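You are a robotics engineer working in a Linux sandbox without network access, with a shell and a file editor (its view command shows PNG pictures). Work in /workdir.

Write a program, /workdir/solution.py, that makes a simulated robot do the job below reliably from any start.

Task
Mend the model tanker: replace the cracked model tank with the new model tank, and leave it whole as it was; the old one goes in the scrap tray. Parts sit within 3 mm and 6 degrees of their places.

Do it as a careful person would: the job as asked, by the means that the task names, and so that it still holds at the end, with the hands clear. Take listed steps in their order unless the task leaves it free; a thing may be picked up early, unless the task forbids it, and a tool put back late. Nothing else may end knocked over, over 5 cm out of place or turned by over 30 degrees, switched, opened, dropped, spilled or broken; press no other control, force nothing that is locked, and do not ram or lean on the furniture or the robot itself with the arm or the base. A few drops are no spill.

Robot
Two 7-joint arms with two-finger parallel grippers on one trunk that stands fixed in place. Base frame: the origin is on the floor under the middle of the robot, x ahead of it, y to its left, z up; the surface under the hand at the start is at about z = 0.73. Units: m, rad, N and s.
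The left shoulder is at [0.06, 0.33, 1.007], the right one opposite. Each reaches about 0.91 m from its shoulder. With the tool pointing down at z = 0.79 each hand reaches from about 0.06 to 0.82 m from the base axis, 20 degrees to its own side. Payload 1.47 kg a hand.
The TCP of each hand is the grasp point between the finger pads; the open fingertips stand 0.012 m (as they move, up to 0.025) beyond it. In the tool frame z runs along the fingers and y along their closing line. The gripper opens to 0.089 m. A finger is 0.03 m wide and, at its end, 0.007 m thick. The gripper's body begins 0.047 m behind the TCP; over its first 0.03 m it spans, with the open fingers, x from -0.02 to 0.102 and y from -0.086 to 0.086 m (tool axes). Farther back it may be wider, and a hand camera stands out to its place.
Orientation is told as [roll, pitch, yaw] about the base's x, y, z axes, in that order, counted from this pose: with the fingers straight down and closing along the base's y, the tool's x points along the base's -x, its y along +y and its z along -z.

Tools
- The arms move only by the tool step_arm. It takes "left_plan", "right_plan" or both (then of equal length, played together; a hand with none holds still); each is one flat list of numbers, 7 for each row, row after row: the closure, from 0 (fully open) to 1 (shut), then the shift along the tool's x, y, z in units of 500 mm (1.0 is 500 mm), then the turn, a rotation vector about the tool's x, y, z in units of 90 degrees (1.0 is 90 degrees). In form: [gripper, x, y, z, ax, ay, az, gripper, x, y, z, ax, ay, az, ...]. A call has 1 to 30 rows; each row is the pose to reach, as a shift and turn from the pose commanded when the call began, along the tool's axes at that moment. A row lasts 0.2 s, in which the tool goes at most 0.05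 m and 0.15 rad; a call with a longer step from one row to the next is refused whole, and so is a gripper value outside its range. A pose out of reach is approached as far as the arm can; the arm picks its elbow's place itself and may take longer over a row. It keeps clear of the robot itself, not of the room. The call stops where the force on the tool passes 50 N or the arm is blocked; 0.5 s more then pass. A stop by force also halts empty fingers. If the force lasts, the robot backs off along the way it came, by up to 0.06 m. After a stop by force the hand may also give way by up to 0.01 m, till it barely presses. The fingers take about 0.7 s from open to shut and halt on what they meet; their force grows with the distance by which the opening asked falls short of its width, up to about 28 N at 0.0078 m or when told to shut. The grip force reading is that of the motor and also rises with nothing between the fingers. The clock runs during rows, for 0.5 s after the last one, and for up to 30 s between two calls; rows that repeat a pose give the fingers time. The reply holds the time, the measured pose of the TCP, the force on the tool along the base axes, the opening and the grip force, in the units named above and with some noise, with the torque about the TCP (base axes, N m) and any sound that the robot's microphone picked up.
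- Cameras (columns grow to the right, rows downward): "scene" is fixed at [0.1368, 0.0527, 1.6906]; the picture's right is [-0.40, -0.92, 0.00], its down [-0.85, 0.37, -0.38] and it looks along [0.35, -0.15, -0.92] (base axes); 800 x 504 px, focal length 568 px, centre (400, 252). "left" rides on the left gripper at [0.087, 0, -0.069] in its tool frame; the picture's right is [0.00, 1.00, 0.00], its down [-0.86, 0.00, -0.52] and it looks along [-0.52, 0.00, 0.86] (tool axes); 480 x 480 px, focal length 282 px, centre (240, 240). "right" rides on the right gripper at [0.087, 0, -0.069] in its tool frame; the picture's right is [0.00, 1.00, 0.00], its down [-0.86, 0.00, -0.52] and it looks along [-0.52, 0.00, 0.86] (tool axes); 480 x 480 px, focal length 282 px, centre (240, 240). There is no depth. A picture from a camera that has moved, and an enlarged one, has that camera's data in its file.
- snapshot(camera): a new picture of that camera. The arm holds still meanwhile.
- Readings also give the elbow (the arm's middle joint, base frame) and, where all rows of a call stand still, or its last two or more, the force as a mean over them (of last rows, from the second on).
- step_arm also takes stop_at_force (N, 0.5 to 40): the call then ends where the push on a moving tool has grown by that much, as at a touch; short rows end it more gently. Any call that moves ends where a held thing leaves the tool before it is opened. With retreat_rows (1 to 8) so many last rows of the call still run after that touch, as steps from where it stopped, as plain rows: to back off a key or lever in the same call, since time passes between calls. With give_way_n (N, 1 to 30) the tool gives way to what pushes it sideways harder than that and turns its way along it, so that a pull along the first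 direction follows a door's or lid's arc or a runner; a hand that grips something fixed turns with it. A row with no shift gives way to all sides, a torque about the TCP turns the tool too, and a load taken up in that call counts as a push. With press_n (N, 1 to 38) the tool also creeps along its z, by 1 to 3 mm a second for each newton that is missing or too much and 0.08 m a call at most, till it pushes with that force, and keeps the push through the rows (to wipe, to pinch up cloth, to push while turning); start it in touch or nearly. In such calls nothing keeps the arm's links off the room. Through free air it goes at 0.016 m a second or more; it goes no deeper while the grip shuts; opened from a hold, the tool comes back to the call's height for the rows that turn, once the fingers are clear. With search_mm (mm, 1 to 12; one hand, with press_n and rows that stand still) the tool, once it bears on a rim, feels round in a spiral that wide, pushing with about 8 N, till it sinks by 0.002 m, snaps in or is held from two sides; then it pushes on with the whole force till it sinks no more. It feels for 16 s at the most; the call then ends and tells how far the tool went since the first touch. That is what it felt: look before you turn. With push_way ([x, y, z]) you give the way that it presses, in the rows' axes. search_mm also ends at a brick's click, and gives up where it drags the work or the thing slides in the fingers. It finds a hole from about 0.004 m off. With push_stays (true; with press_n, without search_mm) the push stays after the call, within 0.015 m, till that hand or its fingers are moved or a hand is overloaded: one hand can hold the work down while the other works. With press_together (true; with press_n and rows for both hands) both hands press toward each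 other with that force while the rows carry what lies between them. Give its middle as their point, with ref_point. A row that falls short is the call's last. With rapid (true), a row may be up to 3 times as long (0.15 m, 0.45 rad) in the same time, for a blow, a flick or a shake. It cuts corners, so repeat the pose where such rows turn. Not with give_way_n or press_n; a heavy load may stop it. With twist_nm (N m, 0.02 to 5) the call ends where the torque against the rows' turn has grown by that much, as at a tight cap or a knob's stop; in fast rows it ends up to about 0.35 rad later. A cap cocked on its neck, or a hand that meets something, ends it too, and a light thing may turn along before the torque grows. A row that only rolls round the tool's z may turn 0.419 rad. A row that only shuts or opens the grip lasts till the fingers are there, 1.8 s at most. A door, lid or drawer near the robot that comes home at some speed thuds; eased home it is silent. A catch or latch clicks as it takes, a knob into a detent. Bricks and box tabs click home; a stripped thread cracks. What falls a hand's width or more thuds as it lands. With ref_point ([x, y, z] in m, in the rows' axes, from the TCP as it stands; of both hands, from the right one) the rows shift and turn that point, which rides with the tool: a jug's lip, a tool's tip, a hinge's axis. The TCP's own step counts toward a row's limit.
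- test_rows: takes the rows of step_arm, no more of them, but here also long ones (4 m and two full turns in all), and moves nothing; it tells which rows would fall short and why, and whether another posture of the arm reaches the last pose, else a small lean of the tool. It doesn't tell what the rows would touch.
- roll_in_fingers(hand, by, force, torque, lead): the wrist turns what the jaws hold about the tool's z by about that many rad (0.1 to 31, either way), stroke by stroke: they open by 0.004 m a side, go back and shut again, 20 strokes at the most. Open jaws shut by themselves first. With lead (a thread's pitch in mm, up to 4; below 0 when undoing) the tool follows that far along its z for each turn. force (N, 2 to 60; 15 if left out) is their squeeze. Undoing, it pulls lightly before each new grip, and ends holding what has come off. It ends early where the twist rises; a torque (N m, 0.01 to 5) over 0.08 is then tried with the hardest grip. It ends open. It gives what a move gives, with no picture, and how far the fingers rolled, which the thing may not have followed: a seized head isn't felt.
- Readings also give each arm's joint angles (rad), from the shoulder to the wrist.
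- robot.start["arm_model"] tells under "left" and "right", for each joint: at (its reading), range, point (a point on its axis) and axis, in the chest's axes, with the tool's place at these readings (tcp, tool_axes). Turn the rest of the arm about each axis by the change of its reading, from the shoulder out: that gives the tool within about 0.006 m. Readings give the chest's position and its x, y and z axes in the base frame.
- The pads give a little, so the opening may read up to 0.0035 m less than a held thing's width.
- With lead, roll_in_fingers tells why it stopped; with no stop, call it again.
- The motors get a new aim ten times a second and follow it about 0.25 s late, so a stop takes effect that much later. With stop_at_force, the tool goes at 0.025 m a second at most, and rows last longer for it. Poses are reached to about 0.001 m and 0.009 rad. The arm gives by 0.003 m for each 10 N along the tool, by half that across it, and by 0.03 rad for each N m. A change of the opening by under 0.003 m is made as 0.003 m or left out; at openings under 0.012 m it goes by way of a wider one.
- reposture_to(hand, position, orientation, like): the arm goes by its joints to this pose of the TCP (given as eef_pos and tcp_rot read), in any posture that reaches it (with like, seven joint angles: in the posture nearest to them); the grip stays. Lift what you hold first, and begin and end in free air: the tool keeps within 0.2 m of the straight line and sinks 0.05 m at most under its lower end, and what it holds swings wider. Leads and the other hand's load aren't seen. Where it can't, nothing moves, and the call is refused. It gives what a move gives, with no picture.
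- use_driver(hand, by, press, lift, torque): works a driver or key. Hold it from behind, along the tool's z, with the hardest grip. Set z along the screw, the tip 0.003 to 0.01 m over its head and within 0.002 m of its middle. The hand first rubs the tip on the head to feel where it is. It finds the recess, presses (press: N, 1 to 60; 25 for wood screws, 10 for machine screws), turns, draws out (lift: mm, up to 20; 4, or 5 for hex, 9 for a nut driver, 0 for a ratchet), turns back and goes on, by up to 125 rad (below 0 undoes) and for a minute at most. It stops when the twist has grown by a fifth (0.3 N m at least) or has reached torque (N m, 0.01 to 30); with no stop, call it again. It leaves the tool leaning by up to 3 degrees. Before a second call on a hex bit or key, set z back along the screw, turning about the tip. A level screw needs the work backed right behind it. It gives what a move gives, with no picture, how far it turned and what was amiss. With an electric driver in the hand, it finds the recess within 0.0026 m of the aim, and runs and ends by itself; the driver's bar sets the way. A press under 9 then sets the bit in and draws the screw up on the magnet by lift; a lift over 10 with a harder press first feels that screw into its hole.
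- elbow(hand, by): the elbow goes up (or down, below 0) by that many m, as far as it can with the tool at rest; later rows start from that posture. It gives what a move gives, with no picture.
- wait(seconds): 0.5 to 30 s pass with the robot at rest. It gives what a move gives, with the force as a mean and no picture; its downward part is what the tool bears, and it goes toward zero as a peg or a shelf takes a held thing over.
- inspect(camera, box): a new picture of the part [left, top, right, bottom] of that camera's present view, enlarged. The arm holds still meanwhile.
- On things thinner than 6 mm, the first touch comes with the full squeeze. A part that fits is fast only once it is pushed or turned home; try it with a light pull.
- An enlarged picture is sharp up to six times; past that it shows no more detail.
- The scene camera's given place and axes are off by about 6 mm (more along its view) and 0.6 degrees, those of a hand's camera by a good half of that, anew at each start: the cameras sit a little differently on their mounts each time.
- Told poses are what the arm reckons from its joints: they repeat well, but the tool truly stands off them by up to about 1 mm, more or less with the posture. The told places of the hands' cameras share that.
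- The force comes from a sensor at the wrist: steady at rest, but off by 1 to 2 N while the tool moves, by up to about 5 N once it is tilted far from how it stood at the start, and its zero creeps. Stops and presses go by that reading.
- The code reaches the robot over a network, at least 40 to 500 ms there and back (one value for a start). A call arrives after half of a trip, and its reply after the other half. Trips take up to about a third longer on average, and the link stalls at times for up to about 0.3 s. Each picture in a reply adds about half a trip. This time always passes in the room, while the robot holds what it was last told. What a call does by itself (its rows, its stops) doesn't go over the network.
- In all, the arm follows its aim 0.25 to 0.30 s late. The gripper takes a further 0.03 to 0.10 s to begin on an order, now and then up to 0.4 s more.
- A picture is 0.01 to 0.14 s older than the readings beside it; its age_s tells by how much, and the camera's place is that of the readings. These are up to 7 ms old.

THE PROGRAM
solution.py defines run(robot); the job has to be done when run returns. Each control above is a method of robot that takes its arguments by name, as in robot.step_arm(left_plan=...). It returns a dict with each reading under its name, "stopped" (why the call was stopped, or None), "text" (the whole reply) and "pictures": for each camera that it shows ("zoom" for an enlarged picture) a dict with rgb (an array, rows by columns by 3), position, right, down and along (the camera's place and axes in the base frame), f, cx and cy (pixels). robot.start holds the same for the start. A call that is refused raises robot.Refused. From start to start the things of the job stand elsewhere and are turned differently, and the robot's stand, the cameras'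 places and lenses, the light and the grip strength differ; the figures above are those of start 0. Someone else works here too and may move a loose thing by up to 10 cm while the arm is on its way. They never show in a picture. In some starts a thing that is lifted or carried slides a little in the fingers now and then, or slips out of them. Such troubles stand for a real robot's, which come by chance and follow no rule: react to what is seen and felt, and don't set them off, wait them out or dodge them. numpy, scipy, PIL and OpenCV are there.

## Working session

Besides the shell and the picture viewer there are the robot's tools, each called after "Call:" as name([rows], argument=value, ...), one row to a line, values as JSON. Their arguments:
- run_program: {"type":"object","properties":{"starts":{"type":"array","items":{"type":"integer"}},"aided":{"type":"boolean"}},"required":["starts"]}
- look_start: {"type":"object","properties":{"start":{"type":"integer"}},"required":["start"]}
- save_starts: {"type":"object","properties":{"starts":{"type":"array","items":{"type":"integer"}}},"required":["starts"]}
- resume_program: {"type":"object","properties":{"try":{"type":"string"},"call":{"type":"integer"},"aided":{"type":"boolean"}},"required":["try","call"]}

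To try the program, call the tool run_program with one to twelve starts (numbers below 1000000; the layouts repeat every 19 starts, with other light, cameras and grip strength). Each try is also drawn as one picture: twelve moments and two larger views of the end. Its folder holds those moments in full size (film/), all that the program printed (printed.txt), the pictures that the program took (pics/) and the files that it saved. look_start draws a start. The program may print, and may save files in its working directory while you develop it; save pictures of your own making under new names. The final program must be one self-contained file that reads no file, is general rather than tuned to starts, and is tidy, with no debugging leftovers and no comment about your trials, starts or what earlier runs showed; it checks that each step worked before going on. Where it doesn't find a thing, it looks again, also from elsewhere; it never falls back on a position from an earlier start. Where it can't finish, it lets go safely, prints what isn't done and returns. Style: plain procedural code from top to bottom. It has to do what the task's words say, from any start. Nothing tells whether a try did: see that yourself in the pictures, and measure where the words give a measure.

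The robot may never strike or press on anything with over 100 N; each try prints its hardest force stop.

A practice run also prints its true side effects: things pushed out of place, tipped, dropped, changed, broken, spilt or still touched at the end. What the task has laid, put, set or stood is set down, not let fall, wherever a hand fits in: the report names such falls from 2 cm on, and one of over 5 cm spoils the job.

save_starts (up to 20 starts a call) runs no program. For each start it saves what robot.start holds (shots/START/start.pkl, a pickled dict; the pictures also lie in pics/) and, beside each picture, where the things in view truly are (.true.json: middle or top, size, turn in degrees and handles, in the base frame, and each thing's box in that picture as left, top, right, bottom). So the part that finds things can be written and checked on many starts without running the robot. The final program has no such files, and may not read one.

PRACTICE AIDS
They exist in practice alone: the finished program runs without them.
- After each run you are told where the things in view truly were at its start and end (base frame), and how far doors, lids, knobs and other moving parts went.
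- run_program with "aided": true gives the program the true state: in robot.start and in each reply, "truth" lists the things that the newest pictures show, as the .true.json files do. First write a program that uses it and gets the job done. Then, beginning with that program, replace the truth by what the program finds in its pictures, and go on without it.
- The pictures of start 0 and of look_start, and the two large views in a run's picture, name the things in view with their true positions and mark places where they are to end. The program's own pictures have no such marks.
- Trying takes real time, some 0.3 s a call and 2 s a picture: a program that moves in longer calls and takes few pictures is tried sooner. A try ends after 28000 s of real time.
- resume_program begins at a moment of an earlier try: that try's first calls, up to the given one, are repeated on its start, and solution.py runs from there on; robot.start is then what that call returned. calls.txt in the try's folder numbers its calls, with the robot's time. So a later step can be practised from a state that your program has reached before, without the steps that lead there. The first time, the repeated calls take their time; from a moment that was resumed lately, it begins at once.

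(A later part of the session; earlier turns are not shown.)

View /workdir/dev/ends_final.png

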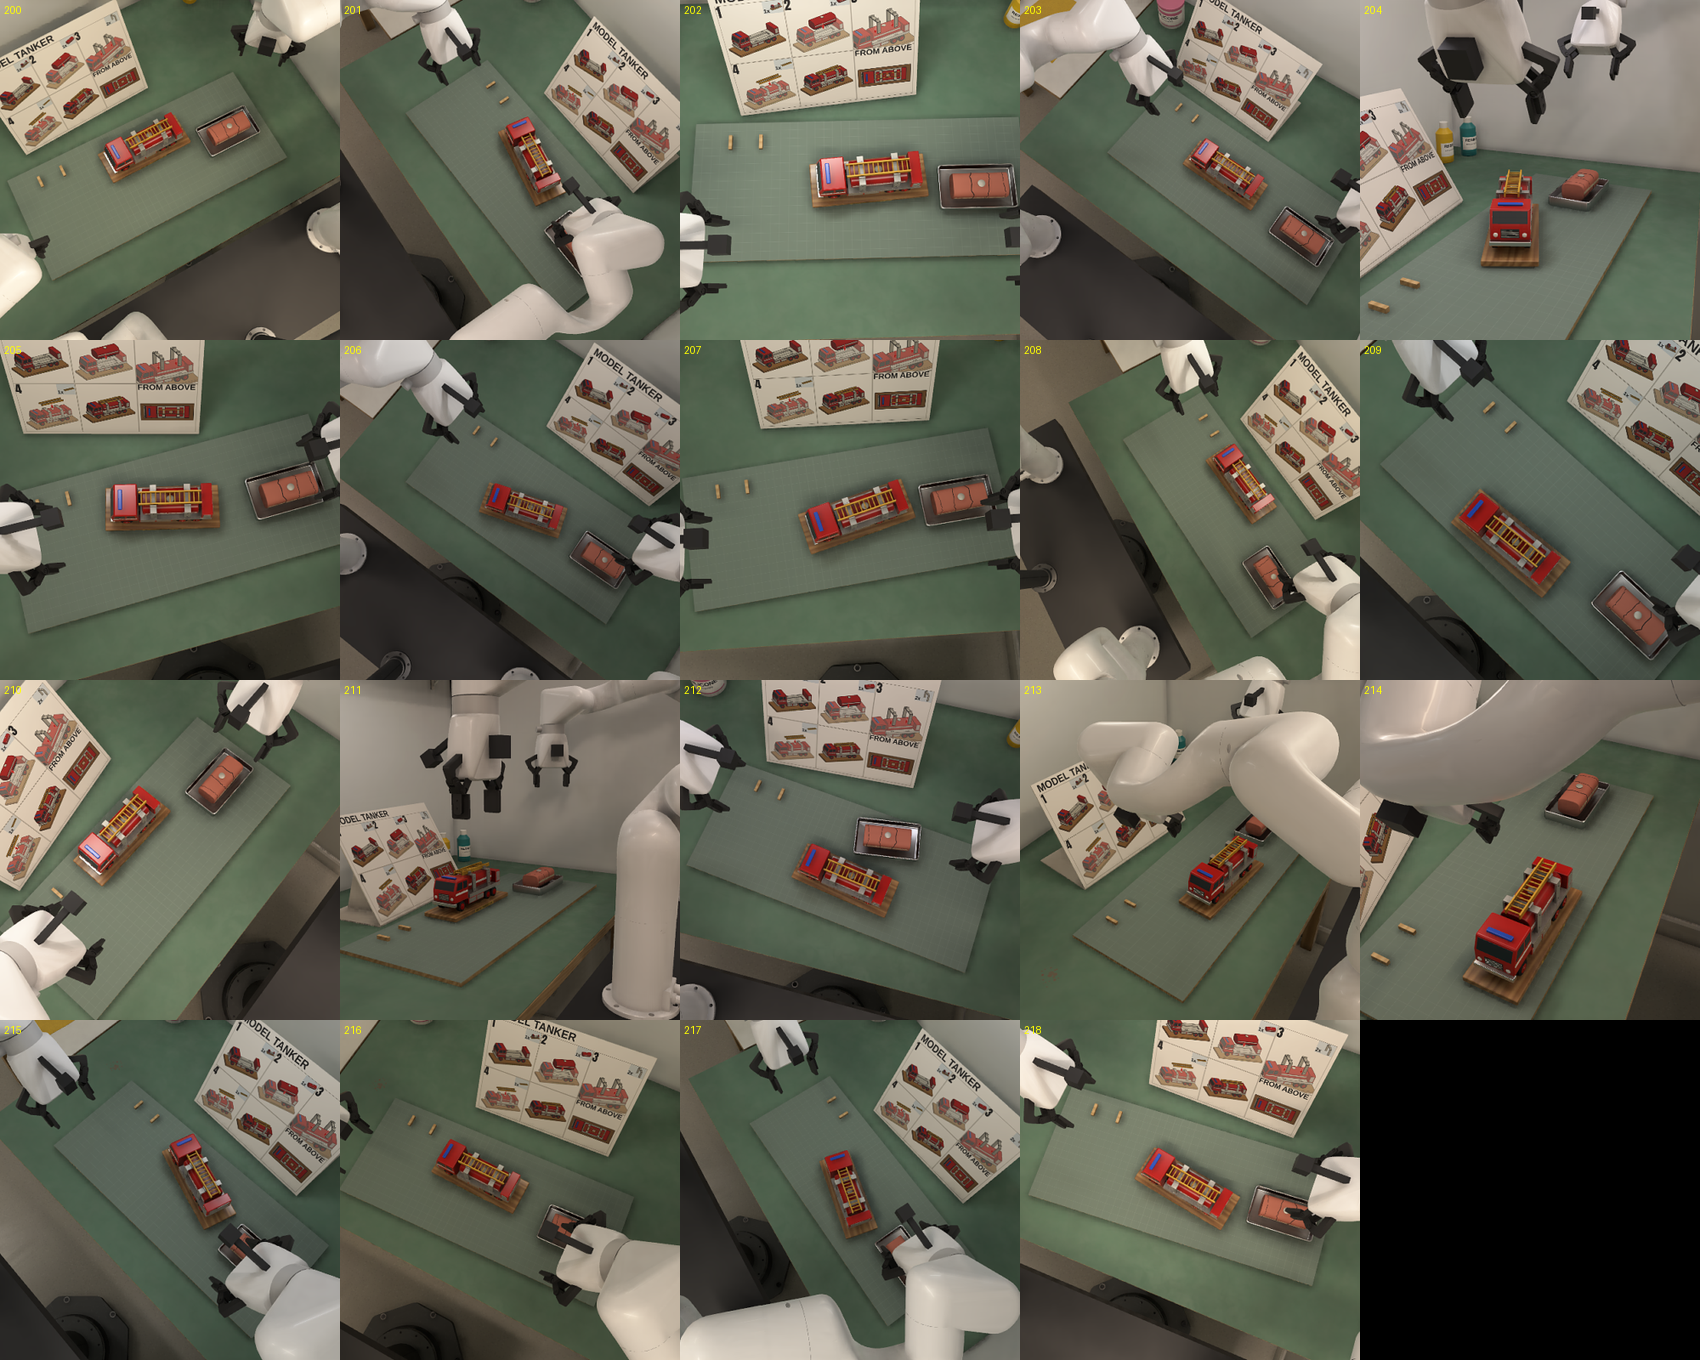

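```bash
cd /workdir && md5sum solution.py && wc -l solution.py && python3 -m py_compile solution.py && echo compiled && grep -nE "open\(|pickle|truth|\.save\(|imwrite|imread" solution.py | head
```

```text
70b64a848e46d69c083be614e74defed  solution.py
1745 solution.py
compiled
```

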